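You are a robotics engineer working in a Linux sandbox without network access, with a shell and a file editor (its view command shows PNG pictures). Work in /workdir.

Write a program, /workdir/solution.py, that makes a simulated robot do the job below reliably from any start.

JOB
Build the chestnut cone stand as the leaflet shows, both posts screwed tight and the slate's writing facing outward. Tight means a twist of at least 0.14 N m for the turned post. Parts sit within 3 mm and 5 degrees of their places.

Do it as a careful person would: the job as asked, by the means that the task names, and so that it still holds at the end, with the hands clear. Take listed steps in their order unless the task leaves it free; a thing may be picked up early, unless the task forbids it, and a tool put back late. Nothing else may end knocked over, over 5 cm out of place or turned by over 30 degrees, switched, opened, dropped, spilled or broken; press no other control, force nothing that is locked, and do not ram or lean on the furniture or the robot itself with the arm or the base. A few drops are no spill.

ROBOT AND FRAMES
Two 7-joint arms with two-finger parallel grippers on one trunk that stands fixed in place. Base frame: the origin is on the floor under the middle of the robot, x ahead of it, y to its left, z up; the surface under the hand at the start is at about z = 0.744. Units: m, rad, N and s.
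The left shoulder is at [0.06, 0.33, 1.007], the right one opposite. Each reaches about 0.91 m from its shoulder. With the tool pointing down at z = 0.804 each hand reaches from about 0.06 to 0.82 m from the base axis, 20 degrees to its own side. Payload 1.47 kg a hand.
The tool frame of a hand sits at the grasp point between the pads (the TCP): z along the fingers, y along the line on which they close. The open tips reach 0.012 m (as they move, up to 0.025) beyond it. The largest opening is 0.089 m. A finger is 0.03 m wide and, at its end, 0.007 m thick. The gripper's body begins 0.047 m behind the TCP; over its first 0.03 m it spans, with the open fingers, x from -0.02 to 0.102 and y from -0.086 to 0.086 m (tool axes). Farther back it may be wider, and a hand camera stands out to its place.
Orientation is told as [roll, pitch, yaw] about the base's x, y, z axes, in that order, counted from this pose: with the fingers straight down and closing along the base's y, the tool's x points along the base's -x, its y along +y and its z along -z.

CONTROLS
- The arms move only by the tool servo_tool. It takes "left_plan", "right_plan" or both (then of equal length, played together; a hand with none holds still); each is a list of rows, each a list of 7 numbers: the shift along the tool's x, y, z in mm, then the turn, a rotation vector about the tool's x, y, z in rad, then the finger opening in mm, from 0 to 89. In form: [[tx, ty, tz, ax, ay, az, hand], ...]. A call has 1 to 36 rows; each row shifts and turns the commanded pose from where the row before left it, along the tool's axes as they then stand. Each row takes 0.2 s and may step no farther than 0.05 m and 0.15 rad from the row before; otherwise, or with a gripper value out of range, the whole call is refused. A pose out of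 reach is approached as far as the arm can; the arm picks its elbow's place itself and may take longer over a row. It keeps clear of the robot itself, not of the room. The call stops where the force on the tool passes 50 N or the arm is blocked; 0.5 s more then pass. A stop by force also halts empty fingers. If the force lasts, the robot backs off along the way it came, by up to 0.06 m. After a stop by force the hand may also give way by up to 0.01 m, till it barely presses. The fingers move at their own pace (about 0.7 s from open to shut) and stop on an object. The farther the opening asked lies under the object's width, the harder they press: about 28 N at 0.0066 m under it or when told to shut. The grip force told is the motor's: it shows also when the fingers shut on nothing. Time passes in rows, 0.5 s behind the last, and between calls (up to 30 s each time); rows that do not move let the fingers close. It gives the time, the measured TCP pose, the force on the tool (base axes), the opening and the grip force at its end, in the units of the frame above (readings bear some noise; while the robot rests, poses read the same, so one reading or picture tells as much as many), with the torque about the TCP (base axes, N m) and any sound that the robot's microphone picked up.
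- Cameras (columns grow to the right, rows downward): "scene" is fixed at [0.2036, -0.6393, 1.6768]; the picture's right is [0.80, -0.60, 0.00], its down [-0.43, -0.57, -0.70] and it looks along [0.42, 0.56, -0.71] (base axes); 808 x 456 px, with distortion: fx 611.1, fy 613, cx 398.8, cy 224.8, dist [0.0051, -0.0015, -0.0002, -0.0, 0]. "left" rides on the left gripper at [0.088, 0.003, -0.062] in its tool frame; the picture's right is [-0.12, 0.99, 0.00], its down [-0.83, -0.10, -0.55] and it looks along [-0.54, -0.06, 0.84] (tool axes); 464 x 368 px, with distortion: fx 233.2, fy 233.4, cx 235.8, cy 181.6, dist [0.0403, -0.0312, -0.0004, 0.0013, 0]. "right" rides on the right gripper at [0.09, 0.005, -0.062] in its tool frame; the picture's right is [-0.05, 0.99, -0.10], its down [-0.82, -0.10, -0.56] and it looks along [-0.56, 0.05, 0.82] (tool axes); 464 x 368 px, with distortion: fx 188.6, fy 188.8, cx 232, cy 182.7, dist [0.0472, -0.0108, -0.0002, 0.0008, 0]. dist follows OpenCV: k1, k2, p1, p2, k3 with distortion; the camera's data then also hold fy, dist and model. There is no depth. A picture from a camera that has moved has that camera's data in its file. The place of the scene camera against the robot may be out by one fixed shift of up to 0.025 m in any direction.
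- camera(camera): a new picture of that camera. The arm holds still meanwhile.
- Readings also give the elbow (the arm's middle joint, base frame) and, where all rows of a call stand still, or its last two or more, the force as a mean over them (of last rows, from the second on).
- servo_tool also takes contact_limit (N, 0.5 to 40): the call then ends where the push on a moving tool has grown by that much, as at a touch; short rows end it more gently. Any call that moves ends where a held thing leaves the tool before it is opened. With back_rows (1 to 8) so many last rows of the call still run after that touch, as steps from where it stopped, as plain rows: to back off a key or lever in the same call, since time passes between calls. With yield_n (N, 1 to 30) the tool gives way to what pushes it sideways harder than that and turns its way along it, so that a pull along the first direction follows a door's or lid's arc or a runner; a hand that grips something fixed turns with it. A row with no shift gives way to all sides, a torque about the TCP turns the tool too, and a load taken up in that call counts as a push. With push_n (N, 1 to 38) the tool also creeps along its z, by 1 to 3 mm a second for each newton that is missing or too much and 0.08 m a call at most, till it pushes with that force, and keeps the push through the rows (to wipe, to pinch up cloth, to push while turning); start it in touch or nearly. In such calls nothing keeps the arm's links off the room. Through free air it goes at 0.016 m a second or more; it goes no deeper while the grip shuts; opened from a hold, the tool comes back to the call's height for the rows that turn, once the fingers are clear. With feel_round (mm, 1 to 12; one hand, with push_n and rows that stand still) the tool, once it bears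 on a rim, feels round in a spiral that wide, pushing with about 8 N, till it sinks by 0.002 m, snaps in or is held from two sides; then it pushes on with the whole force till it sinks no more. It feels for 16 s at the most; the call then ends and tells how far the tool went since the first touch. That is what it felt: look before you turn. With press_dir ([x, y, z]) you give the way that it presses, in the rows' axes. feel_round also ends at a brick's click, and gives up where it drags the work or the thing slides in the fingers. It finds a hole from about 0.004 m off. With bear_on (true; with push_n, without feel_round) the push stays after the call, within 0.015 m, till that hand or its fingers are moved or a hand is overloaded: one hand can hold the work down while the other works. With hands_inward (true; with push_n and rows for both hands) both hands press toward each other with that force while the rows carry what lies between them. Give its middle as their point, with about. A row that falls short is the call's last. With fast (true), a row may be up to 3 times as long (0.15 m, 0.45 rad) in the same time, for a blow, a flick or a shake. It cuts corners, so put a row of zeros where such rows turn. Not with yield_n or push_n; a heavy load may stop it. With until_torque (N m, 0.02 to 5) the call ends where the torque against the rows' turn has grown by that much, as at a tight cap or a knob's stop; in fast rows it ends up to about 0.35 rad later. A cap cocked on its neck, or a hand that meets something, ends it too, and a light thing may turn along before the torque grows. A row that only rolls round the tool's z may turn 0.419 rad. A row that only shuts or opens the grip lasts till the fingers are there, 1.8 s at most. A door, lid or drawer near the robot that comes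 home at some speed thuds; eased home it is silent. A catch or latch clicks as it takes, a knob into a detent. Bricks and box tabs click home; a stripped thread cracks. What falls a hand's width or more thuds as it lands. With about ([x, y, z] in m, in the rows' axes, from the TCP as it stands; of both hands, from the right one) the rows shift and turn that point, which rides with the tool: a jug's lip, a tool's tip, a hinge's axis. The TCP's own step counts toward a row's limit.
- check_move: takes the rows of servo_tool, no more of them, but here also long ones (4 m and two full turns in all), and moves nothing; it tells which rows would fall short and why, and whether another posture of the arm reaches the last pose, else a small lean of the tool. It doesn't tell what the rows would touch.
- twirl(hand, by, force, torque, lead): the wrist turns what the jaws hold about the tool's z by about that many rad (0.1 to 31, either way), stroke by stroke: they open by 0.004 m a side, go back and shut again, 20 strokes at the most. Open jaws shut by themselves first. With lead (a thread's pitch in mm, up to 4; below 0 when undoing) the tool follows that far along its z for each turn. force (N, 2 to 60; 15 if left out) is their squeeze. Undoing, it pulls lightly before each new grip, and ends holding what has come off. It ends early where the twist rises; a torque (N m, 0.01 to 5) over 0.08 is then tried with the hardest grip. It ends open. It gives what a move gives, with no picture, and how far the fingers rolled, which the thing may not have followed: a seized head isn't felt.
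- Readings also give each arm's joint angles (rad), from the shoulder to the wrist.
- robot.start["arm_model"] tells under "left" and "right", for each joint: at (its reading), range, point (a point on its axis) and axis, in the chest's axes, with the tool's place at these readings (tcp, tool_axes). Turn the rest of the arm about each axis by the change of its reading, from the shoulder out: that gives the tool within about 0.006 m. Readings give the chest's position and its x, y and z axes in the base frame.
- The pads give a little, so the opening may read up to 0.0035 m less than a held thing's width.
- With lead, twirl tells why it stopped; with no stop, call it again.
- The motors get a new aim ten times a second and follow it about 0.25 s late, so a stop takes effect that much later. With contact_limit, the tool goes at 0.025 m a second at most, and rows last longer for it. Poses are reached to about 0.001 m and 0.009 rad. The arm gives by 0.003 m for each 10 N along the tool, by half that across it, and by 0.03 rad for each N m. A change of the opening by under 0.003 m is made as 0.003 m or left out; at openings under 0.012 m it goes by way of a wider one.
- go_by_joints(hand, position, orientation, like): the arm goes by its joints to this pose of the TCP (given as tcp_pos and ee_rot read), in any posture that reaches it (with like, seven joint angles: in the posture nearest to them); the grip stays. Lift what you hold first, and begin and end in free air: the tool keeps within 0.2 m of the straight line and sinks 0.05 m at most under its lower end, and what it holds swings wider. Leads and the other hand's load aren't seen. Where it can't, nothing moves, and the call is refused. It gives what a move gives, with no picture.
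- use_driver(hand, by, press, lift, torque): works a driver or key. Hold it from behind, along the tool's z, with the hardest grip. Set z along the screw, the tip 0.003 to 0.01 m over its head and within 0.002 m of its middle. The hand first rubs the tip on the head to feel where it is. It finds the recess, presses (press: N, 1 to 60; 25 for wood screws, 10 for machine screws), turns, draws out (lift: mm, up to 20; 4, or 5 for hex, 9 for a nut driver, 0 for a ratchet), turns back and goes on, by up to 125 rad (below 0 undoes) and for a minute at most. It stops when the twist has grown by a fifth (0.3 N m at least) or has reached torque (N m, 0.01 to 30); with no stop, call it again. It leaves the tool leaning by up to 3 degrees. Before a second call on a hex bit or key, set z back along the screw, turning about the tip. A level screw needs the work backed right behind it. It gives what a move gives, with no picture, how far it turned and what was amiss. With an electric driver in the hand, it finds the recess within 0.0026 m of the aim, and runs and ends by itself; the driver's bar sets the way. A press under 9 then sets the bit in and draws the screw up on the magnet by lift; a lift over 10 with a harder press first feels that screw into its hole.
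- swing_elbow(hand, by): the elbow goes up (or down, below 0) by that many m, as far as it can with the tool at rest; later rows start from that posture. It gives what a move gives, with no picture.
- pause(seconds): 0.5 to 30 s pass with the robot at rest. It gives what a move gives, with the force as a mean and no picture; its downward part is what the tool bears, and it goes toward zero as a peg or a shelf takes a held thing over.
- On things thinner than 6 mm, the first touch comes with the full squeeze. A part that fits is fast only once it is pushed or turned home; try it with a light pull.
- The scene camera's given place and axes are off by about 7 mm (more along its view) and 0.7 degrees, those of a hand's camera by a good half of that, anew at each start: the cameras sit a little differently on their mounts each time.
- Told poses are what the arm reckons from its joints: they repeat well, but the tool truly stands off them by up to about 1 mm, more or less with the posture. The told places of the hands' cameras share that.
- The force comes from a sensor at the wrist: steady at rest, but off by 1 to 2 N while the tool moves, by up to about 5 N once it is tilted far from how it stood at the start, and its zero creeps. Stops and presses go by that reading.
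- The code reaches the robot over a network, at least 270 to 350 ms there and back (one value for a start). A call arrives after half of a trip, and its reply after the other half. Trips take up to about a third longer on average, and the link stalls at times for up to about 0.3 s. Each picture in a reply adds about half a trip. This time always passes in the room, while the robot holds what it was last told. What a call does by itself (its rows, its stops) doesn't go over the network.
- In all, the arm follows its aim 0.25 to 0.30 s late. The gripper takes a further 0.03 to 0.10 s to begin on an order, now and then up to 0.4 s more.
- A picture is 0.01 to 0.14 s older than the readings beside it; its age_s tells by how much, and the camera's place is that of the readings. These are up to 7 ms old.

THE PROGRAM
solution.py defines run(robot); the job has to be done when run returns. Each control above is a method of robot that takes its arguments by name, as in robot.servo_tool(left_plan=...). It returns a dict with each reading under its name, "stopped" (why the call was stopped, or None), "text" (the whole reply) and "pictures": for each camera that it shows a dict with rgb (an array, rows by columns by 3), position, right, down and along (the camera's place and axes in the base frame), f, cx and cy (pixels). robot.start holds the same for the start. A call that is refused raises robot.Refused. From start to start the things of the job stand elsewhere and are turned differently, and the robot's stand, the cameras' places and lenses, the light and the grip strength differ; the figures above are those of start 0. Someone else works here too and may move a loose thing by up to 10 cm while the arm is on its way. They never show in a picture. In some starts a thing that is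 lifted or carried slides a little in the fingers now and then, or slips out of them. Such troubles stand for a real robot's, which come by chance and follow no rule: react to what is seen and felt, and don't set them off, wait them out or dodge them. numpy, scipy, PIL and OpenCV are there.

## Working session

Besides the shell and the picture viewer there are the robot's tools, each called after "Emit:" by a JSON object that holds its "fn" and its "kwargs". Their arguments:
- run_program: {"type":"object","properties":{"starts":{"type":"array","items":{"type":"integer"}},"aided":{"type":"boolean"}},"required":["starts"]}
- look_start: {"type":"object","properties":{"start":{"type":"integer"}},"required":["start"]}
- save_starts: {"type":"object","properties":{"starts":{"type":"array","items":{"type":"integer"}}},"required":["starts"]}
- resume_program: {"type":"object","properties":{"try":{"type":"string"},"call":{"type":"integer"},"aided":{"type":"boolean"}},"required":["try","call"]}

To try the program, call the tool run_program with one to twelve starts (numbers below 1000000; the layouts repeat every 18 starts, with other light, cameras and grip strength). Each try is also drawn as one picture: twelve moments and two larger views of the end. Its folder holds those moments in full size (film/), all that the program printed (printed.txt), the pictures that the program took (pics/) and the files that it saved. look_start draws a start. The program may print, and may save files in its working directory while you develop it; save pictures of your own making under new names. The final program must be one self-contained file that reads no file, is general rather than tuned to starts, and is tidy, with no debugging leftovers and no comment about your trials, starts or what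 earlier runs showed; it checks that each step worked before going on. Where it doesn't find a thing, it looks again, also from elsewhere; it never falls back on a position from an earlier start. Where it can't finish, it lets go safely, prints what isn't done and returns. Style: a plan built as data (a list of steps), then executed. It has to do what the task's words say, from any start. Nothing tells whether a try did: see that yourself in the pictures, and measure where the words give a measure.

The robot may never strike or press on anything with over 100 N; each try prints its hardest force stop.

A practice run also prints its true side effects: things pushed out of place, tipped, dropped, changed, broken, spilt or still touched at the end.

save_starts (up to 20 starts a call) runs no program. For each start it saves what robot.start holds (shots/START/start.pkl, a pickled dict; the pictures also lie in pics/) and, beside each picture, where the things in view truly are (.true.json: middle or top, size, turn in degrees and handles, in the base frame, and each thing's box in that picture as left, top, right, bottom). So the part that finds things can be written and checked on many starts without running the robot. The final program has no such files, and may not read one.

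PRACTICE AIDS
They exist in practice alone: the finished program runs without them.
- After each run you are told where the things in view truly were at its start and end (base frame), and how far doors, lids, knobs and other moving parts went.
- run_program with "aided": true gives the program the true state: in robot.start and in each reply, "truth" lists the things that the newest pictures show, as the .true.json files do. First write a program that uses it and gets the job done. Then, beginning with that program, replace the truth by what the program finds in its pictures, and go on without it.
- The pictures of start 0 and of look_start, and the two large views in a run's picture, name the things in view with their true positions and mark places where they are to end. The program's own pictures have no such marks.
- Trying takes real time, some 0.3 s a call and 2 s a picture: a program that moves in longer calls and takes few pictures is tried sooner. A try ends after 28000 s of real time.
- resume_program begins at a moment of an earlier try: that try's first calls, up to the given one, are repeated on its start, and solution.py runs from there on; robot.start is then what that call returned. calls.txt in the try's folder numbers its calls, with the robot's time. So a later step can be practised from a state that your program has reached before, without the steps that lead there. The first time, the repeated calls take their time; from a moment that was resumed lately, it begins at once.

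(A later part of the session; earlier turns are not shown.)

```bash
cd /workdir && cat src/f_handling.py
```

```text
# ---------------------------------------------------------------- grasps

# pose: of the tool, in the thing's frame; opening: on the way in and out; width: in the grip; out: how it is lifted
Grasp = namedtuple('Grasp', 'cost pose opening width out')
# pose: where the thing is let go; rise: the way from there to where it comes in from
Target = namedtuple('Target', 'cost pose rise')
Transfer = namedtuple('Transfer', 'cost arm thing grasp joints')
# tool: where the shut fingers begin; way: the shift that they make; press: how hard they bear down meanwhile (N)
Stroke = namedtuple('Stroke', 'cost arm joints tool way press', defaults=[0.0])

LIFT = 60.0
HOVER = shift(z=-75)  # from a grasp back to where the hand looks at the thing once more


def pinch(site, floor, opening, width, depths):
    """The tool pose that grips at a site (z along the fingers), as deep as the floor allows; None if too shallow."""
    corners = place(site, grid([-1, 1], [-1, 1], [0]) * [FINGER_HALF_WIDTH, (opening + width) / 4 + 5, 0])
    depth = min((corners[:, Z].min() - floor) / max(-site[Z, Z], 1e-3), depths[1])
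    return site @ shift(z=depth - tip_length(width)) if depth >= depths[0] else None


def beside_axis(thing, height):
    """A frame on a round thing's axis: x along the axis, z as far upward as it can be."""
    axis = thing.pose[:3, Z]
    across = unit(np.cross(UP + [1e-3, 0, 0], axis))
    return frame(np.c_[axis, across, np.cross(axis, across)], thing.point(0, 0, height))


def sites(origin, pitches, leans=(0,)):
    """Grip sites (pitch, lean, pose) from above a frame, with the fingers closing along its y."""
    return [(pitch, lean, origin @ turn(X, radians(lean)) @ turn(Y, radians(pitch)) @ turn(Z, flip) @ DOWN)
            for pitch, lean, flip in product(pitches, leans, (0, pi))]


def as_grasps(thing, rows, out=LIFT * UP):
    return [Grasp(cost, inv(thing.pose) @ tool, opening, width, out)
            for cost, tool, opening, width in rows if tool is not None]


def post_side_grasps(post):
    width, rows = 24 * post.scale, []
    floor = post.centre[Z] - width / 2 + 1.5
    for height, room in product((52, 66), (22, 9)):
        for pitch, lean, site in sites(beside_axis(post, height), range(-60, 61, 10), (0, -12, 12, -21, 21)):
            cost = abs(pitch - 35) / 40 + abs(lean) / 8 + (height > 60) * 0.2 + (room < 20) * 0.5
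            least = 4 - FINGER_HALF_WIDTH * np.tan(radians(abs(pitch))) * 0.7
            rows.append((cost, pinch(site, floor, width + room, width, (least, 18)), width + room, width))
    return as_grasps(post, rows)


def post_top_grasps(post):
    width = 24 * post.scale
    grip = post.pose @ shift(z=85 * post.scale - 14)
    return as_grasps(post, [(0, grip @ turn(Z, yaw) @ DOWN, width + 26, width) for yaw in circle(12)])


def cone_grasps(cone):
    rows, lying = [], cone.pose[Z, Z] < 0.7
    leans = (0, -10, 10, -20, 20, -28, 28, -35, 35) if lying else range(-180, 180, 20)
    for height in (140, 130, 116, 100):
        for pitch, lean, site in sites(beside_axis(cone, height), (-45, -30, -20, -10, 0, 10, 20, 35, 55), leans):
            width = 2 * cone.radius(height + FINGER_HALF_WIDTH / np.cos(radians(pitch)) / cone.scale) * cone.scale
            cost = (140 - height) / 40 + abs(pitch - 15) / 40 + lying * abs(lean) / 20
            opening = width + (7 if lying and abs(lean) > 25 else 10)
            rows.append((cost, pinch(site, cone.pose[Z, 3] - 1, opening, width, (4, 16)), opening, width))
    return as_grasps(cone, rows, LIFT * UP if lying else 130 * cone.scale * cone.pose[:3, Z])


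def rail_web_grasps(rail):
    """The fingertips' lower corners in two of the big holes: enough to slide the rail, though not to carry it."""
    rows, dip = [], 12 * rail.scale - 2.5
    for x, pitch in product((-40, 40), radians(range(-44, 45, 8))):
        steep, flat = dip * np.tan(abs(pitch)), dip / np.tan(abs(pitch))
        chord = min(steep + flat, 2 * FINGER_HALF_WIDTH / np.cos(pitch))
        width = 80 * rail.scale - np.sqrt((45.4 * rail.scale) ** 2 - chord ** 2)
        corner = frame(rail.pose[:3, :3], rail.point(x, 0, 12)) @ turn(Z, pi / 2) @ shift(z=-dip)
        corner = corner @ shift(np.sign(pitch) * (chord / 2 - steep)) @ turn(Y, pitch)
        tool = corner @ shift(-np.sign(pitch) * FINGER_HALF_WIDTH, 0, tip_length(width))
        rows += [(4 * abs(pitch), tool @ turn(Z, flip) @ DOWN, width + 16, width) for flip in (0, pi)]
    return as_grasps(rail, rows, 0 * UP)


def rail_grasps(rail, places=range(-60, 61, 20)):
    """Grips across the rail's width."""
    rows, width = [], 58 * rail.scale
    for x in places:
        floor = rail.point(x, 0, 0)[Z] + 1.5
        for pitch, _, site in sites(frame(rail.pose[:3, :3], rail.point(x, 0, 12)), range(-32, 33, 8)):
            rows.append((abs(pitch) / 25 + abs(x) / 35, pinch(site, floor, width, width, (-4, 12)), width + 16, width))
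    return as_grasps(rail, rows)


def rail_sliding_grasps(rail):
    return rail_web_grasps(rail) + rail_grasps(rail, (-145, -120, -95, 95, 120, 145))


def slate_grasps(slate):
    """Grips over the upper edge. Far from the shoulder the slate is drawn out of its holder leaning."""
    grasps, width = [], 7 * slate.scale
    for x, lean in product((0, -40, 40), (0, -6, 6, -12, 12, -18, 18, -24, 24)):
        leaning = turn(X, radians(lean))
        out = LIFT * (slate.pose @ leaning)[:3, Z]
        for pitch, _, site in sites(shift(x * slate.scale, 0, 60 * slate.scale), (0, -15, 15, -30, 30)):
            tool = pinch(site, 60 * slate.scale - 26 - abs(pitch) / 8, width, width, (0, 30))
            cost = abs(pitch) / 30 + abs(lean) / 6 + 0.2 * (x == 0)
            grasps.append(Grasp(cost, leaning @ tool, 30 + 1.7 * abs(lean), width, out))
    return grasps


def slate_edge_grasps(slate):
    """Grips across a slate that lies on a face, near one of its ends."""
    rows, width = [], 60 * slate.scale
    axes = slate.pose[:3, :3] @ spin(X, -np.sign(slate.pose[Z, Y]) * pi / 2)
    floor = place(slate.pose, slate.scale * grid([-65, 65], [-3.5, 3.5], [0, 60]))[:, Z].min() + 1
    for x in (-42, 42):
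        for pitch, _, site in sites(frame(axes, slate.point(x, 0, 30)), range(-32, 33, 8)):
            least = -1 - FINGER_HALF_WIDTH * np.tan(radians(abs(pitch)))
            rows.append((abs(pitch) / 10, pinch(site, floor, width, width, (least, 3)), width + 16, width))
    return as_grasps(slate, rows)


def hold_of(thing, grasp):
    """The thing's pose in the tool frame once it is gripped; a slate takes on the lean of the fingers."""
    if isinstance(thing, Slate) and grasp.width < 20:
        out = grasp.out @ thing.pose[:3, :3]
        return inv(grasp.pose) @ turn(X, np.arctan2(-out[Y], out[Z]))
    return inv(grasp.pose)


# ---------------------------------------------------------------- planning a transfer

def cheapest(options, price, limit=150, enough=8):
    """The best result of price(*option), whose first item is a cost that is never under the option's own."""
    results = []
    for option in islice(sorted((o for o in options if o[0] < np.inf), key=lambda o: o[0]), limit):
        if len(results) == enough or any(option[0] > result[0] - 0.1 for result in results):
            break
        if result := price(*option):
            results.append(result)
    return min(results, key=lambda result: result[0], default=None)


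def crowding(arm, thing, pose, tools, opening):
    """A cost for how near the hand comes at these tool poses to other things; endless if it would touch one."""
    balls = hand_balls(opening)
    centres, radii = place(tools, balls[:, :3]), balls[:, 3]
    own = thing.distance(place(thing.pose @ inv(pose), centres)) - radii
    room = gap(arm.scene.besides(thing), centres, radii).min()
    if min(room, own.min(), gap([arm.scene.room], centres, radii).min()) < 1:
        return np.inf
    return max(10 - room, 0) ** 2 / 40


def plan_placing(arm, thing, hold, opening, start, targets):
    """The best target with its cost, the poses that carry a thing to above it and the postures from there on."""
    def price(cost, target, joints):
        tool = target.pose @ inv(hold)
        above = shift(*target.rise) @ tool
        inward = np.concatenate([line(above, tool, 10), line(tool, tool @ BACK, 10)])
        cost += crowding(arm, thing, target.pose, inward[-7:], opening)
        balls = hand_balls(opening)
        if cost == np.inf or gap(obstacles, place(inward, balls[:, :3]), balls[:, 3]).min() < 1:
            return None
        path = arm.servo_path(joints, line(tool, above, 30))
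        if path is None or arm.clearance(joints, balls, obstacles) < 1:
            return None
        carriage = arm.carriage(start, path[-1], arm.tool_balls(opening, (thing, hold)), obstacles, inward[::2])
        return carriage and (cost + max(awkwardness(carriage[1]).max() - awkwardness(joints), 0), target, *carriage)
    obstacles, options = arm.scene.besides(thing), []
    for target in targets:
        effort, joints = arm.posture(target.pose @ inv(hold), start)
        options.append((target.cost + effort, target, joints))
    return cheapest(options, price)


def plan_picking(arm, thing, grasp, joints):
    """The extra cost of a grasp and the postures before it and after lifting, or None if it cannot be made."""
    tool = thing.pose @ grasp.pose
    cost = crowding(arm, thing, thing.pose, line(tool @ HOVER, tool, 8), grasp.opening)
    if cost == np.inf or arm.clearance(joints, hand_balls(grasp.opening), arm.obstacles()) < 1:
        return None
    paths = [arm.servo_path(joints, line(tool, end, 40)) for end in (tool @ HOVER, shift(*grasp.out) @ tool)]
    return None if any(path is None for path in paths) else (cost, paths[0][-1], paths[1][-1])


def reachable(arms, things, grasps_of):
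    """Options (cost, arm, thing, grasp, posture) for all the grasps that an arm can reach."""
    options = []
    for thing in filterfalse(arms[0].scene.is_elusive, things):
        for grasp, arm in product(grasps_of(thing), arms):
            effort, joints = arm.posture(thing.pose @ grasp.pose, arm.joints)
            if joints is not None:
                options.append((grasp.cost + effort, arm, thing, grasp, joints))
    return options


def plan_transfer(arms, things, grasps_of, targets):
    """The best way to take one of the things so that it can be put at one of the targets, or None."""
    def price(cost, arm, thing, grasp, joints):
        picking = plan_picking(arm, thing, grasp, joints)
        placing = picking and plan_placing(
            arm, thing, hold_of(thing, grasp), release_opening(thing, grasp.width), picking[2], targets)
        return placing and Transfer(cost + picking[0] + max(placing[0] - 1, 0), arm, thing, grasp, picking[1])
    return cheapest(reachable(arms, things, grasps_of), price, 400)


def release_opening(thing, width):
    return width + {Post: 20, Rail: 12, Cone: 8, Slate: 6}[type(thing)]


# ---------------------------------------------------------------- taking and putting

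def grasp_firmly(arm, thing, width):
    """Shuts the fingers on a thing; on a soft one step by step, until they press with about 10 N."""
    if thing.soft:
        arm.grip(width + 1)
        while arm.squeeze < 7.5 and arm.opening > width - 16:
            arm.grip(arm.opening - (max((10 - arm.squeeze) / 2.2, 3) if arm.squeeze > 1 else 3.5))
    else:
        arm.grip(width - 16)
    if arm.squeeze < 4 or arm.width < 2 or not -12 < arm.width - width < 5:
        arm.scene.misses.append(thing.centre)
        raise Setback(f'the fingers did not close on the {thing.name}')


def reach_for(scene, plan):
    """Puts the open fingers round a thing as plan() says, after a last look from close by; gives the transfer."""
    for _ in range(3):
        transfer = plan()
        if not transfer:
            return None
        _, arm, thing, grasp, joints = transfer
        arm.other.park()
        arm.grip(min(arm.opening, grasp.opening))
        arm.go(joints)
        arm.grip(grasp.opening)
        if scene.confirm(thing, [arm.look()]) < 5:
            break
    tool = thing.pose @ grasp.pose
    arm.move(tool @ shift(z=-55))
    if arm.touch(tool, force=5, step=4) and apart(arm.pose, tool)[0] > 4:
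        scene.misses.append(thing.centre)
        raise Setback(f'the fingers met something on their way to the {thing.name}')
    return transfer


def take(scene, plan):
    """Takes a thing as plan() says; gives the arm that holds it, or None if there is no plan."""
    if not (transfer := reach_for(scene, plan)):
        return None
    _, arm, thing, grasp, _ = transfer
    tool = thing.pose @ grasp.pose
    grasp_firmly(arm, thing, grasp.width)
    drift = (inv(tool) @ arm.pose)[:3, 3] * [1, 0, 1]
    arm.held, arm.hold = thing, shift(*-drift) @ hold_of(thing, grasp)
    thing.pose = source = arm.pose @ arm.hold
    thing.askew = False
    scene.handled.add(type(thing))
    if arm.other.held:
        arm.way_back, source = [], shift(z=scene.room.table - source[Z, 3]) @ source
        let_go(arm.other)
    arm.source = Target(0, source, grasp.out)
    arm.move(shift(*grasp.out) @ tool, step=8)
    return arm


def check_hold(scene, arm, views):
    """Sees how the thing lies in the fingers now: it may have slid, most likely downward, or swung between the pads.

    Tells whether it was seen, as far as it is in view.
    """
    thing, tool = arm.held, arm.pose
    thing.pose = known = tool @ arm.hold
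    share, count = agreement(thing, views, scene.things)
    pads = tool @ turn(Y, np.arctan2(tool[Z, X], tool[Z, Z]))  # between the pads, with z upward
    slips = grid(range(-28, 29, 4), [0], range(-30, 21, 2), [0], 0.1 * np.sinh(np.linspace(-2, 2, 13)), [0])
    doubt = np.sqrt(abs(slips)) @ [3, 0, 0.5, 0, 22, 0] + 0.1 * np.maximum(slips[:, Z], 0)
    for swing in (0, 0.55, -0.55, 1.1, -1.1) if count > 10 else ():
        swung = turn(Y, swing) @ inv(pads) @ known
        thing.pose, poses = pads @ swung, pads @ nudge(slips) @ swung
        best = np.argmax(support(thing, poses, views) - doubt * (0.2 if swing else 1))
        thing.pose = poses[best]
        spread = thing.play_in_hand + np.array([2, 0, 1, 0, 0.03, 0]) * (2 if swing else slips[best] != 0)
        after, _ = fit(thing, views, scene.things, spread, pads, (5, 3, 2))
        if after > max(share - 0.03, 0.45):
            arm.hold, share = inv(tool) @ thing.pose, after
        if share > 0.35:
            break
    thing.pose = tool @ arm.hold
    return share > (0.15 if isinstance(thing, Slate) else 0.25) or count < 25


def bring(arm, targets):
    """Carries the held thing slowly to above the best of the targets, and gives that target."""
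    arm.other.park()
    placing = plan_placing(arm, arm.held, arm.hold, release_opening(arm.held, arm.width), arm.joints, targets)
    if not placing:
        raise Setback(f'there is no way to bring the {arm.held.name} to its place')
    _, target, poses, onward = placing
    poses, onward = arm.low_road(slowly([arm.aim, *poses]), onward)
    arm.sweep(poses)
    arm.held.pose, arm.claim = arm.pose @ arm.hold, onward[::-3]
    return target


def present(scene, arm, targets):
    """Brings the held thing to above one of the targets, anew if it has swung in the fingers on the way.

    Gives that target, the arms that watch, and their pictures if these show the thing.
    """
    for _ in range(3):
        hold, target = arm.hold, bring(arm, targets)
        sides = [arm.pose[:3, Y], -arm.pose[:3, Y]] + [arm.pose[:3, Z]] * isinstance(arm.held, Cone)
        watcher = scene.face(arm.held, sides, 0.95, lower=0.7 * target.rise[Z])
        lookers = [arm, watcher] if watcher else [arm]
        views = [looker.look() for looker in lookers]
        seen = check_hold(scene, arm, views)
        if apart(hold, arm.hold)[1] < 0.15:
            break
    return target, lookers, views if seen else []


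def is_down(arm, home, way, play):
    off = (arm.pose - home)[:3, 3]
    hand_rests = gap(arm.obstacles(), *arm.body(arm.joints, hand_balls(arm.width))) < 1.5
    return off[Z] < (30 if hand_rests and arm.held.soft else play) and norm(np.cross(off, way)) < max(play + 2, 3.5)


def descend(arm, home, way, play, back_off):
    """Backs off upward, lines the tool up on its way to the home pose, and goes down that way until it touches."""
    raised = shift(z=back_off) @ arm.aim
    above = shift(*(raised - home)[Z, 3] * way) @ home
    arm.sweep(np.concatenate([line(arm.aim, raised, 4), line(raised, above, 5, 0.05)]))
    arm.touch(shift(*-(play + 2.5) * way) @ home, arm.held.press, step=3 if back_off else 4)
    return is_down(arm, home, way, play)


def set_in(scene, arm, targets, play, feel=False):
    """Lowers the held thing into its place on the stand; gives the arms that see it there.

    Where it is held up too early, it looks and aims anew, and then tries a little to either side.
    """
    target, lookers, views = present(scene, arm, targets)
    if not views:
        raise Setback(f'the {arm.held.name} is not seen where the fingers should hold it')
    on_foot, way = inv(scene.foot.pose) @ target.pose, unit(target.rise)
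    for attempt, aside in enumerate((0, 0, 1.6, -1.6, 0)):
        if attempt:
            views = [looker.look() for looker in lookers]
            check_hold(scene, arm, views)
        scene.confirm(scene.foot, views)
        home, slack = scene.foot.pose @ shift(aside) @ on_foot @ inv(arm.hold), play * (1 + attempt // 4)
        down = is_down(arm, home, way, slack) or descend(arm, home, way, slack, 7 * bool(attempt))
        if down or feel and arm.feel_in():
            return lookers
    arm.move(shift(*target.rise) @ home, step=8)
    raise Setback(f'the {arm.held.name} does not go down into its place')


def let_go(arm):
    thing = arm.held
    thing.pose, arm.held = arm.pose @ arm.hold, None
    arm.grip(release_opening(thing, arm.width + 2))
    arm.withdraw()
    return thing


def put_down(scene, arm, targets):
    """Leaves the held thing at one of the targets."""
    target = present(scene, arm, targets)[0]
    for back_off in (0, 7, 7):
        if descend(arm, target.pose @ inv(arm.hold), unit(target.rise), 12, back_off):
            break
    thing = let_go(arm)
    thing.pose = shift(z=(target.pose - thing.pose)[Z, 3]) @ thing.pose


def table_targets(thing, rest, spots, wish):
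    """Three of the spots near a wish as targets in a rest pose; a lying thing best has its lower end farthest off."""
    chosen = []
    for spot in sorted(spots, key=lambda spot: norm(spot[:2] - wish)):
        if len(chosen) < 3 and all(norm(spot - other) > 70 for other in chosen):
            chosen.append(spot)
    rest = thing.sized(rest)
    return [Target(0.2 * rank + (1 + np.cos(yaw)) * rest[X, Z], shift(*spot) @ turn(Z, yaw) @ rest, 45 * UP)
            for rank, spot in enumerate(chosen) for yaw in circle(12)]


# ---------------------------------------------------------------- shifting what cannot be gripped

def plan_stroke(scene, thing, tools, way, cost):
    """The stroke from the first of these tool poses that lets a hand go this way with shut fingers, or None."""
    for tool, arm in product(tools, scene.arms):
        joints = arm.posture(tool, arm.joints)[1]
        if joints is not None and crowding(arm, thing, thing.pose, line(tool @ BACK, tool, 8), 0) < np.inf:
            poses = np.concatenate([line(tool, way @ tool, 3), line(way @ tool, way @ tool @ BACK, 10)])
            before, after = arm.servo_path(joints, line(tool, tool @ BACK, 20)), arm.servo_path(joints, poses)
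            if before is not None and after is not None:
                if arm.clearance(after, hand_balls(0), arm.obstacles(thing)).min() > 1:
                    return Stroke(cost, arm, before[-1], tool, way)
    return None


def begin_stroke(scene, thing, stroke, play):
    """Brings the shut fingers to within the play of where a stroke begins, after a last look from close by."""
    arm, tool = stroke.arm, stroke.tool
    arm.other.park()
    arm.grip(0)
    arm.go(stroke.joints)
    if scene.confirm(thing, [arm.look()]) > 4 or arm.touch(tool) and apart(arm.pose, tool)[0] > play:
        raise Setback(f'the fingers did not get to the {thing.name}')


def shoving_places(thing, heading):
    """Yields where fingertips can move a thing along the heading's y, behind it or on it, and how hard they press."""
    for aside in (0, -40, 40):
        section = grid([aside], range(-180, 181), np.arange(-5, 50, 0.5))
        _, along, height = section[thing.distance(place(heading, section)) <= 0].T
        if len(along):
            yield heading @ shift(aside, along.min() - 16, height[along < along.min() + 15].max() - 4), 0.0
            top = height[abs(along) < 2].max(initial=-99)
            if height[along < 0].max(initial=0) < top + 5:  # the fingertips would slide down a slope
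                yield heading @ shift(aside, -9, top + 4) @ turn(Z, pi / 2), 5.0


def plan_shove(scene, thing):
    """The stroke that takes a thing farthest from its neighbours and has not been tried in vain, or None."""
    def room(move):
        centres = thing.balls_at(shift(*move) @ thing.pose)[0]
        return np.minimum(scene.room.inside(centres) + 20, gap(scene.besides(thing), centres[:, None], 0))

    def price(cost, heading, move):
        for start, press in shoving_places(thing, heading):
            tilts = sorted(sites(start, range(-48, 49, 16), range(-45, 46, 15)), key=lambda site: np.hypot(*site[:2]))
            on_corner = [site @ shift(FINGER_HALF_WIDTH * np.sign(site[Z, X].round(2))) for *_, site in tilts]
            tools = [pinch(site, start[Z, 3], 0, 0, (-30, 30)) for site in on_corner]
            if stroke := plan_stroke(scene, thing, tools, shift(*move), cost):
                return stroke._replace(press=press)
        return None
    options = []
    for heading in shift(*thing.centre) @ turn(Z, circle(16)):
        move = 45 * heading[:3, Y]
        tried = sum(norm(origin - thing.centre) < 15 and norm(old - move) < 25 for origin, old in scene.shoves)
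        if min(room(share * move).min() for share in (0.3, 0.6, 1)) > min(room(0 * move).min() - 1, 30):
            strain = move[X] / 15 + max(scene.least_stretch(shift(*move) @ heading) - 740, 0) / 2
            options.append((60 * tried + strain - np.sqrt(50 * np.maximum(room(move), 0)).mean(), heading, move))
    return cheapest(options, price)


def shove(scene, things):
    """Moves one of these things clear of its neighbours with the fingertips, and looks where it has got to."""
    strokes = ((thing, plan_shove(scene, thing)) for thing in things if not thing.base)
    thing, stroke = next((pair for pair in strokes if pair[1]), (things[0], None))
    if not stroke:
        raise Setback(f'no {thing.name} can be gripped')
    arm = stroke.arm
    scene.shoves.append((thing.centre, stroke.way[:3, 3]))
    begin_stroke(scene, thing, stroke, play=25)
    if stroke.press:
        poses = np.concatenate([[arm.aim] * 5, line(arm.aim, stroke.way @ arm.aim, 1.5)])
        arm.follow(poses, push_n=stroke.press, press_dir=(-arm.aim[Z, :3]).tolist())
    else:
        arm.touch(stroke.way @ arm.aim, force=8)
    arm.aim = arm.pose
    arm.withdraw()
    scene.clear_hands()
    scene.forget(thing)
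    scene.relearn()


def make_handy(scene, kind, grasps_of):
    """Moves a part that cannot be brought to its place in one go to where it can be gripped better."""
    things = sorted(next_parts(scene, kind), key=lambda thing: -thing.centre[X])
    for thing in things:
        targets = table_targets(thing, kind.rests[0], scene.free_spots(110, thing), (540, 0))
        if arm := take(scene, lambda: plan_transfer(scene.arms, [thing], grasps_of, targets)):
            return put_down(scene, arm, targets)
    return shove(scene, things)


def next_parts(scene, kind):
    """The loose parts of a kind; those that lie in the way on the foot come first."""
    if not scene.loose(kind):
        raise Setback(f'no {kind.name} was found')
    return [thing for thing in scene.loose(kind) if scene.foot.distance(thing.centre) < 25] or scene.loose(kind)
```

```bash
cd /workdir && cat src/d_arm.py; cat dev/t51.py | head -40; cat runs/043_start91/printed.txt | head -30
```

```text
# ---------------------------------------------------------------- moving an arm

BACK = shift(z=-55)  # from letting go back to where the fingers are clear
JOINT_WEIGHT = np.array([1.0, 1.0, 0.8, 0.8, 0.5, 0.5, 0.3])


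def travel(a, b):
    return norm((a - b) * JOINT_WEIGHT, axis=-1)


def fill_in(way, step):
    """Postures along the straight pieces of a way, its start left out."""
    pieces = [np.linspace(a, b, int(travel(a, b) / step) + 2)[1:] for a, b in zip(way, way[1:])]
    return np.vstack(pieces)


def slowly(poses):
    """Short steps through these poses, the first left out."""
    return np.concatenate([line(a, b, 15, 0.06) for a, b in zip(poses, poses[1:])])


class Link:
    """The robot, with its newest readings."""

    def __init__(self, robot):
        self.robot, self.reading = robot, robot.start

    def call(self, control, **arguments):
        try:
            reply = getattr(self.robot, control)(**arguments)
        except self.robot.Refused as refusal:
            raise Setback(f'{control} was refused: {refusal}') from refusal
        self.reading = {**self.reading, **reply}
        return reply


class Arm(Kinematics):
    """One arm: its readings, its ways round the obstacles, and what it holds."""

    def __init__(self, name, side, link, scene):
        super().__init__(side)
        self.name, self.link, self.scene = name, link, scene
        self.home = np.array([-0.75, -0.35, 0.0, 1.95, 0.0, 1.35, 0.0])
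        self.camera = Camera(link.reading['pictures'][name], self.pose)
        self.opening = OPEN
        self.aim = self.pose  # the commanded pose, from which the servo's rows go on
        self.held = self.hold = None  # the thing in the fingers, and its pose in the tool frame
        self.source = None  # the target that would put that thing back
        self.claim = []  # postures that it is about to go through
        self.way_back = []  # postures by which it leaves, when it has come near the other hand to watch
        self.shunned = []  # postures that it could not get to

    def read(self, key):
        return np.array(self.link.reading[f'{self.name}_{key}'], float)

    @property
    def pose(self):
        return frame(Rotation.from_euler('xyz', self.read('ee_rot')).as_matrix(), 1000 * self.read('tcp_pos')) @ DOWN

    @property
    def joints(self):
        return self.read('joint angles')

    @property
    def width(self):
        return 1000 * float(self.read('gripper_width'))

    @property
    def squeeze(self):
        return float(self.read('finger_force'))

    # -- planning

    def tool_balls(self, width=None, load=None):
        """The hand's balls, with those of a load (a thing and its pose in the tool frame)."""
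        balls = hand_balls(self.width if width is None else width)
        thing, hold = load or (self.held, self.hold)
        return np.vstack([balls, np.c_[thing.balls_at(hold)]]) if thing else balls

    def body(self, joints, balls):
        centres, radii = self.link_balls(joints)
        return np.concatenate([centres, place(self.tool(joints), balls[:, :3])], -2), np.r_[radii, balls[:, 3]]

    def distance(self, points):
        balls = self.tool_balls() if len(self.claim) else hand_balls(self.width)
        centres, radii = self.body(np.array([self.joints, *self.claim]), balls)
        nearest = [(cdist(points.reshape(-1, 3), each) - radii).min(1) for each in centres]
        return np.min(nearest, 0).reshape(points.shape[:-1]) - 15

    @property
    def other(self):
        return next(arm for arm in self.scene.arms if arm is not self)

    def obstacles(self, *besides):
        """The things to keep clear of. The other arm counts only with a load; without one it is parked first."""
        things = [thing for thing in self.scene.things if thing not in (self.held, *besides)]
        return things + [self.other] * bool(self.other.held)

    def clearance(self, joints, balls, obstacles):
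        """How near the arm comes to the obstacles and, from its wrist on, to the room."""
        centres, radii = self.body(joints, balls)
        return np.minimum(gap(obstacles, centres, radii), gap([self.scene.room], centres[..., 5:, :], radii[5:]))

    def posture(self, pose, near):
        """The cost and the joint angles of an easy posture for a pose, not far from a given one."""
        joints = self.postures(pose)
        if not len(joints):
            return np.inf, None
        cost = awkwardness(joints) + 0.3 * travel(joints, near)
        cost += sum(4 * np.exp(-(travel(joints, bad) / 0.3) ** 2) for bad in self.shunned)
        return cost.min(), joints[cost.argmin()]

    def servo_path(self, joints, poses):
        """The postures along these poses, or None if the servo would come near a limit or fall short."""
        path = self.track(joints, poses)
        low, high = np.minimum(JOINT_LOW, joints - 0.02), np.maximum(JOINT_HIGH, joints + 0.02)
        return path if path is not None and (path > low).all() and (path < high).all() else None

    def routes(self, start, goal, balls, obstacles, tries=120):
        """Yields lists of postures between which straight joint moves lead from start to goal in free air."""
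        ends = self.clearance(np.array([start, goal]), balls, obstacles) - 2
        chance = np.random.default_rng(0)
        for attempt in range(tries):
            rise = (0.08 * attempt if attempt < 7 else chance.uniform(0.1, 0.6)) * np.array([0, -1, 0, 0, 0, 0.6, 0])
            spread = np.clip(0.01 * (attempt - 6), 0, 0.3)
            shares = [0.05, 0.95] if attempt < 7 else np.sort(chance.beta(0.5, 0.5, (2, 7)), 0)
            vias = [np.clip(start + share * (goal - start) + rise + chance.normal(0, spread, 7),
                            JOINT_LOW + 0.15, JOINT_HIGH - 0.15) for share in shares]
            way = [start, *vias, goal] if attempt else [start, goal]
            path = fill_in(way, 0.025)
            margin = np.minimum(ends[0] + 80 * travel(path, start), ends[1] + 80 * travel(path, goal))
            if all((self.clearance(path[part], balls, obstacles) > np.minimum(margin[part], 30)).all()
                   for part in (slice(None, None, 5), slice(None))):
                yield way

    def poses_along(self, way):
        poses = [self.tool(way[0])]
        for pose in self.tool(fill_in(way, 0.05)):
            poses.extend(line(poses[-1], pose, 40.0, 0.13))
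        return np.array(poses[1:])

    def carriage(self, start, goal, balls, obstacles, onward):
        """Poses by which the servo brings a load to a posture, and its postures along the onward poses; or None."""
        for way in islice(self.routes(start, goal, balls, obstacles, 60), 4):
            poses = self.poses_along(way)
            path = self.servo_path(start, np.concatenate([poses, onward]))
            if path is not None and gap(obstacles, *self.link_balls(path)).min() > 0:
                return poses, path[len(poses):]
        return None

    def skim(self, road):
        """The poses of a road, raised into one arch that just clears the obstacles."""
        balls, lifts, road = self.tool_balls(), np.arange(0, 260, 20), road.copy()
        centres = place(road, balls[:, :3]) + lifts[:, None, None, None] * UP
        room = gap(self.obstacles() + [self.scene.room], centres, balls[:, 3])
        heights = ndimage.maximum_filter1d(road[:, Z, 3] + lifts[(room >= np.minimum(room.max(0), 18)).argmax(0)], 3)
        road[:, Z, 3] = np.minimum(np.maximum.accumulate(heights), np.maximum.accumulate(heights[::-1])[::-1])
        return road

    def low_road(self, poses, onward):
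        """The same carry made straight across the table and no higher than need be, if the servo can do that."""
        shares, twist = np.linspace(0, 1, len(poses)), twist_of(inv(self.aim) @ poses[-1])
        direct = self.aim @ nudge(np.outer(shares, twist))
        other_way_round = turn(Z, -2 * pi * np.sign(self.aim[Z, :3] @ twist[3:]) * shares) @ direct
        for turning in (poses, direct, other_way_round):
            road = slowly([self.aim, *self.skim(frame(turning[:, :3, :3], direct[:, :3, 3])), poses[-1]])
            path = self.servo_path(self.joints, np.concatenate([road, self.tool(onward)]))
            if path is not None and gap(self.obstacles(), *self.link_balls(path)).min() > 0:
                return road, path[len(road):]
        return poses, onward

    # -- moving

    def command(self, control, **arguments):
        """Calls a control that moves the arm; tells why it stopped early, if it did."""
        stopped = self.link.call(control, **arguments)['stopped']
        if stopped or control != 'servo_tool':
            self.aim = self.pose
        for _ in range(2):
            if self.held and self.held.soft and self.squeeze < 6:
                self.opening -= 3
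                self.link.call('servo_tool', **self.rows(np.zeros((1, 6))))
        if self.held and (self.squeeze < 1.5 or self.width < 2):
            lost, self.held = self.held, None
            self.scene.forget(lost)
            raise Setback(f'the {lost.name} slipped out of the fingers')
        return stopped

    def rows(self, twists):
        return {f'{self.name}_plan': np.c_[twists, np.full(len(twists), self.opening)].tolist()}

    def follow(self, poses, **options):
        """Takes the tool through the poses, a row for each. The grip on a soft thing is checked more often."""
        count = 18 if self.held and self.held.soft else 36
        for first in range(0, len(poses), count):
            chunk = np.concatenate([self.aim[None], poses[first:first + count]])
            self.aim = chunk[-1]
            if stopped := self.command('servo_tool', **self.rows(twist_of(inv(chunk[:-1]) @ chunk[1:])), **options):
                return stopped
        return None

    def sweep(self, poses):
        """Takes the tool through poses in free air."""
        stopped = self.follow(poses)
        if stopped or apart(self.pose, poses[-1])[0] > 6:
            self.aim = self.pose
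            self.shunned.append(self.joints)
            raise Setback(f'the {self.name} hand did not get through: {stopped or "it fell short"}')

    def move(self, pose, step=20.0):
        self.sweep(line(self.aim, pose, step))

    def withdraw(self, step=10.0):
        """Draws the hand back along its fingers, as far as the arm reaches."""
        self.follow(line(self.aim, self.aim @ BACK, step))
        self.aim = self.pose

    def touch(self, pose, force=3.0, step=3.0):
        """A slow straight move that ends at a touch; tells whether it touched."""
        return bool(self.follow(line(self.aim, pose, step), contact_limit=force))

    def feel_in(self):
        """Feels round for the held thing's seat; tells whether it sank in, or holds against a light pull."""
        if 'sank' in (self.command('servo_tool', **self.rows(np.zeros((3, 6))), push_n=8.0, feel_round=6.0) or ''):
            return True
        self.follow(line(self.aim, self.aim @ shift(z=-9), 2))
        holds = self.read('wrist_force')[Z] < -5
        self.follow(line(self.aim, self.aim @ shift(z=5 if holds else -5), 3))
        self.aim = self.pose
        return holds

    def grip(self, opening):
        before, self.opening = self.opening, float(np.clip(opening, 0, OPEN))
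        if self.opening != before:
            self.follow(self.aim[None])

    def way_to(self, goal):
        return next(self.routes(self.joints, goal, self.tool_balls(), self.obstacles() + [self.other]), None)

    def back_out(self):
        """Takes the hand farther back and up if it stands in a tight corner; tells whether it did."""
        balls, obstacles, ways = self.tool_balls(), self.obstacles() + [self.other], []
        now = self.clearance(self.joints, balls, obstacles)
        for back, up in product((0, 30, 60), (0, 60, 120)) if now < 60 else []:
            poses = line(self.aim, shift(z=up) @ self.aim @ shift(z=-back), 12)
            path = self.servo_path(self.joints, poses)
            if path is not None and (room := self.clearance(path, balls, obstacles)).min() > min(now - 1, 10):
                ways.append((room[-1] - now + up / 5, poses))
        gain, poses = max(ways, key=lambda way: way[0], default=(0, None))
        if gain > 10:
            self.sweep(poses)
        return gain > 10

    def go(self, goal):
        """Goes round the obstacles to a posture, with the hand empty."""
        self.scene.part_arms()
        if not (way := self.way_to(goal) or self.back_out() and self.way_to(goal)):
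            raise Setback(f'there is no free way for the {self.name} arm')
        self.claim = []
        try:
            for joints in fill_in(way, 1.2):
                self.way_back += [self.joints] * bool(self.other.held)
                self.go_straight(joints)
        except Setback:
            self.shunned.append(goal)
            raise

    def go_straight(self, joints):
        """A move by the joints or, where the robot refuses that, by the servo along the same way."""
        pose = self.tool(joints)
        orientation = Rotation.from_matrix((pose @ DOWN)[:3, :3]).as_euler('xyz')
        try:
            stopped = self.command('go_by_joints', hand=self.name, position=(pose[:3, 3] / 1000).tolist(),
                                   orientation=orientation.tolist(), like=joints.tolist())
        except Setback:
            return self.sweep(self.poses_along([self.joints, joints]))
        if stopped:
            raise Setback(f'the {self.name} arm was stopped: {stopped}')
        self.aim = pose

    @property
    def parked(self):
        return apart(self.pose, self.tool(self.home))[0] < 20

    def park(self):
        self.scene.part_arms()
        if self.held or self.parked:
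            return
        if not (self.other.held or self.other.parked or self.way_to(self.home)):
            with suppress(Setback):
                self.other.go(self.other.home)
        self.go(self.home)
        self.way_back = []

    def look(self):
        picture = self.link.call('camera', camera=self.name)['pictures'][self.name]
        bodies = [arm.body(arm.joints, hand_balls(arm.width)) for arm in self.scene.arms]
        return View(picture, self.camera, *map(np.concatenate, zip(*bodies)))
exec(open('/workdir/dev/lib.py').read())
def state(run,step):
    n=next(int(l.split()[0]) for l in open(f'{run}/log.txt') if f'STEP {step} ' in l)
    st=pickle.load(open(f'{run}/state{n:03d}.pkl','rb'))
    r=_R(); pic=dict(right=[1,0,0],down=[0,1,0],along=[0,0,1],position=[0,0,0]); r.start=dict(st['reading'],pictures=dict(left=pic,right=pic))
    sc=Scene(r); restore(sc,st); return sc
runs=sorted(glob.glob('/workdir/runs/034_*')+glob.glob('/workdir/runs/036_*'))
for run in runs[int(sys.argv[1])::2]:
    if 'slide_rail' not in open(run+'/log.txt').read(): continue
    sc=state(run,4); rail=sc.all(Rail)[0]; t=time.process_time(); tr,end=plan_slide(sc,rail); t=time.process_time()-t
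    d=apart(rail.pose,end); out=[]
    for miss in (8,0,-4,-9):
        rail.pose=shift(miss)@end; p=plan_transfer(sc.arms,[rail],rail_grasps,rail_targets(sc))
        if p:
            b=hand_balls(p.grasp.opening); out.append('%.0f'%gap(sc.besides(rail),place(rail.pose@p.grasp.pose,b[:,:3]),b[:,3]))
        else: out.append('NONE')
    print(run[-11:],'cpu %.0f'%t,'slide %.0f mm %.0f deg'%(d[0],np.degrees(d[1])),'room',out,flush=True)
set in the third cone: the cone slipped out of the fingers
stand the slate in the slot, its writing outward: the slate does not sit in its place
The stand is built.
```

```bash
cd /workdir && ls runs/043_start91 runs/043_start91/pics | head -30; ls runs | tail -12; tail -75 runs/043_start91/calls.txt | cut -c1-170; cat src/b_things.py | sed -n '/class Slate/,/class Room/p'
```

```text
runs/043_start91:
calls.txt
film
film.png
pics
printed.txt
solution.py

runs/043_start91/pics:
000_left.json
000_left.png
000_right.json
000_right.png
000_scene.json
000_scene.png
009_left.json
009_left.png
012_left.json
012_left.png
016_right.json
016_right.png
020_right.json
020_right.png
023_right.json
023_right.png
025_right.json
025_right.png
028_right.json
028_right.png
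030_right.json
043_start89
043_start90
043_start91
043_start92
043_start93
043_start94
043_start95
043_start96
043_start97
044_start91
045_start97
046_start97
334 916.7 s servo_tool
335 919.6 s go_by_joints
336 919.9 s camera
337 924.8 s servo_tool
338 927.9 s servo_tool
339 930.0 s servo_tool
340 932.0 s go_by_joints
341 934.6 s go_by_joints
342 936.3 s go_by_joints
343 937.5 s go_by_joints
344 940.1 s go_by_joints
345 941.7 s servo_tool
346 942.0 s camera
347 944.6 s go_by_joints
348 946.4 s go_by_joints
349 946.7 s camera
350 949.5 s go_by_joints
351 951.9 s go_by_joints
352 952.2 s camera
353 954.8 s go_by_joints
354 956.4 s go_by_joints
355 956.7 s camera
356 975.8 s go_by_joints
357 976.2 s camera
358 979.4 s go_by_joints
359 979.7 s camera
360 998.1 s go_by_joints
361 1000.4 s go_by_joints
362 1003.3 s go_by_joints
363 1005.8 s go_by_joints
364 1006.1 s camera
365 1008.4 s go_by_joints
366 1010.9 s go_by_joints
367 1012.1 s go_by_joints
368 1014.0 s go_by_joints
369 1016.5 s go_by_joints
370 1017.7 s go_by_joints
371 1018.0 s camera
372 1020.8 s go_by_joints
373 1021.1 s camera
374 1023.9 s servo_tool
375 1026.2 s go_by_joints
376 1026.5 s camera
377 1027.8 s servo_tool
378 1031.5 s servo_tool
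379 1032.9 s servo_tool
380 1035.9 s servo_tool
381 1037.5 s servo_tool
382 1040.1 s servo_tool
383 1042.2 s servo_tool
384 1043.8 s go_by_joints
385 1046.9 s go_by_joints
386 1049.6 s go_by_joints
387 1052.0 s go_by_joints
388 1054.7 s go_by_joints
389 1057.1 s servo_tool
390 1057.4 s camera
391 1059.7 s go_by_joints
392 1062.0 s go_by_joints
393 1063.4 s go_by_joints
394 1063.7 s camera
395 1065.5 s go_by_joints
396 1065.8 s camera
397 1068.0 s go_by_joints
398 1070.0 s go_by_joints
399 1072.8 s go_by_joints
400 1074.1 s go_by_joints
401 1076.5 s go_by_joints
402 1076.8 s camera
403 1079.3 s go_by_joints
404 1081.7 s go_by_joints
405 1082.8 s go_by_joints
406 1083.1 s camera
407 1085.0 s go_by_joints
408 1086.7 s go_by_joints
class Slate(Thing):
    """Its origin is in the middle of its lower edge; once it is read, the writing is on the side of -y."""
    name = 'slate'
    tone = DARK
    slant = radians(2.3)
    middle = np.array([0, 0, 30.0])
    seats = [shift(0, -40, 15)]
    play_in_seat = (2.5, 0.7, 2.5, 0.15, 0.04, 0.01)
    rests = [shift(0, 30, 3.5) @ turn(X, pi / 2), np.eye(4)]
    balls = grid(np.linspace(-60, 60, 7), [0], [5, 30, 55], [8])

    def solid(self, p):
        return box_distance(p, 130, 7, 60)

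    def outline(self, eye):
        return box_outline(eye, (130, 7, 60), DARK)

    def probes(self, rest):
        rows = np.vstack([grid(range(-56, 57, 16), [0], [8, 52], [DARK], [1 / 16]),
                          grid([-75, 75], [0], [8, 52], [DARK], [-0.6 / 4]),
                          grid(range(-48, 49, 32), [0], [-10, 70], [DARK], [-0.4 / 8])])
        return np.c_[place(rest, rows[:, :3]).round(1), rows[:, 3:]]


class Holder(Thing):
    name = 'slate holder'
    middle = np.array([0, 0, 8.0])
    groove = shift(z=6)
    balls = grid([-67, 0, 67], [-17, 17], [8], [8])

    def solid(self, p):
        return box_distance(p, 150, 50, 16)

    def outline(self, eye):
        return box_outline(eye, (150, 50, 16), WARM)

    def probes(self, rest):
        """The holder is looked for with the slate in it."""
        return np.vstack([super().probes(rest), grid(range(-54, 55, 12), [0], [40], [DARK], [0.06])])


class Room:
```

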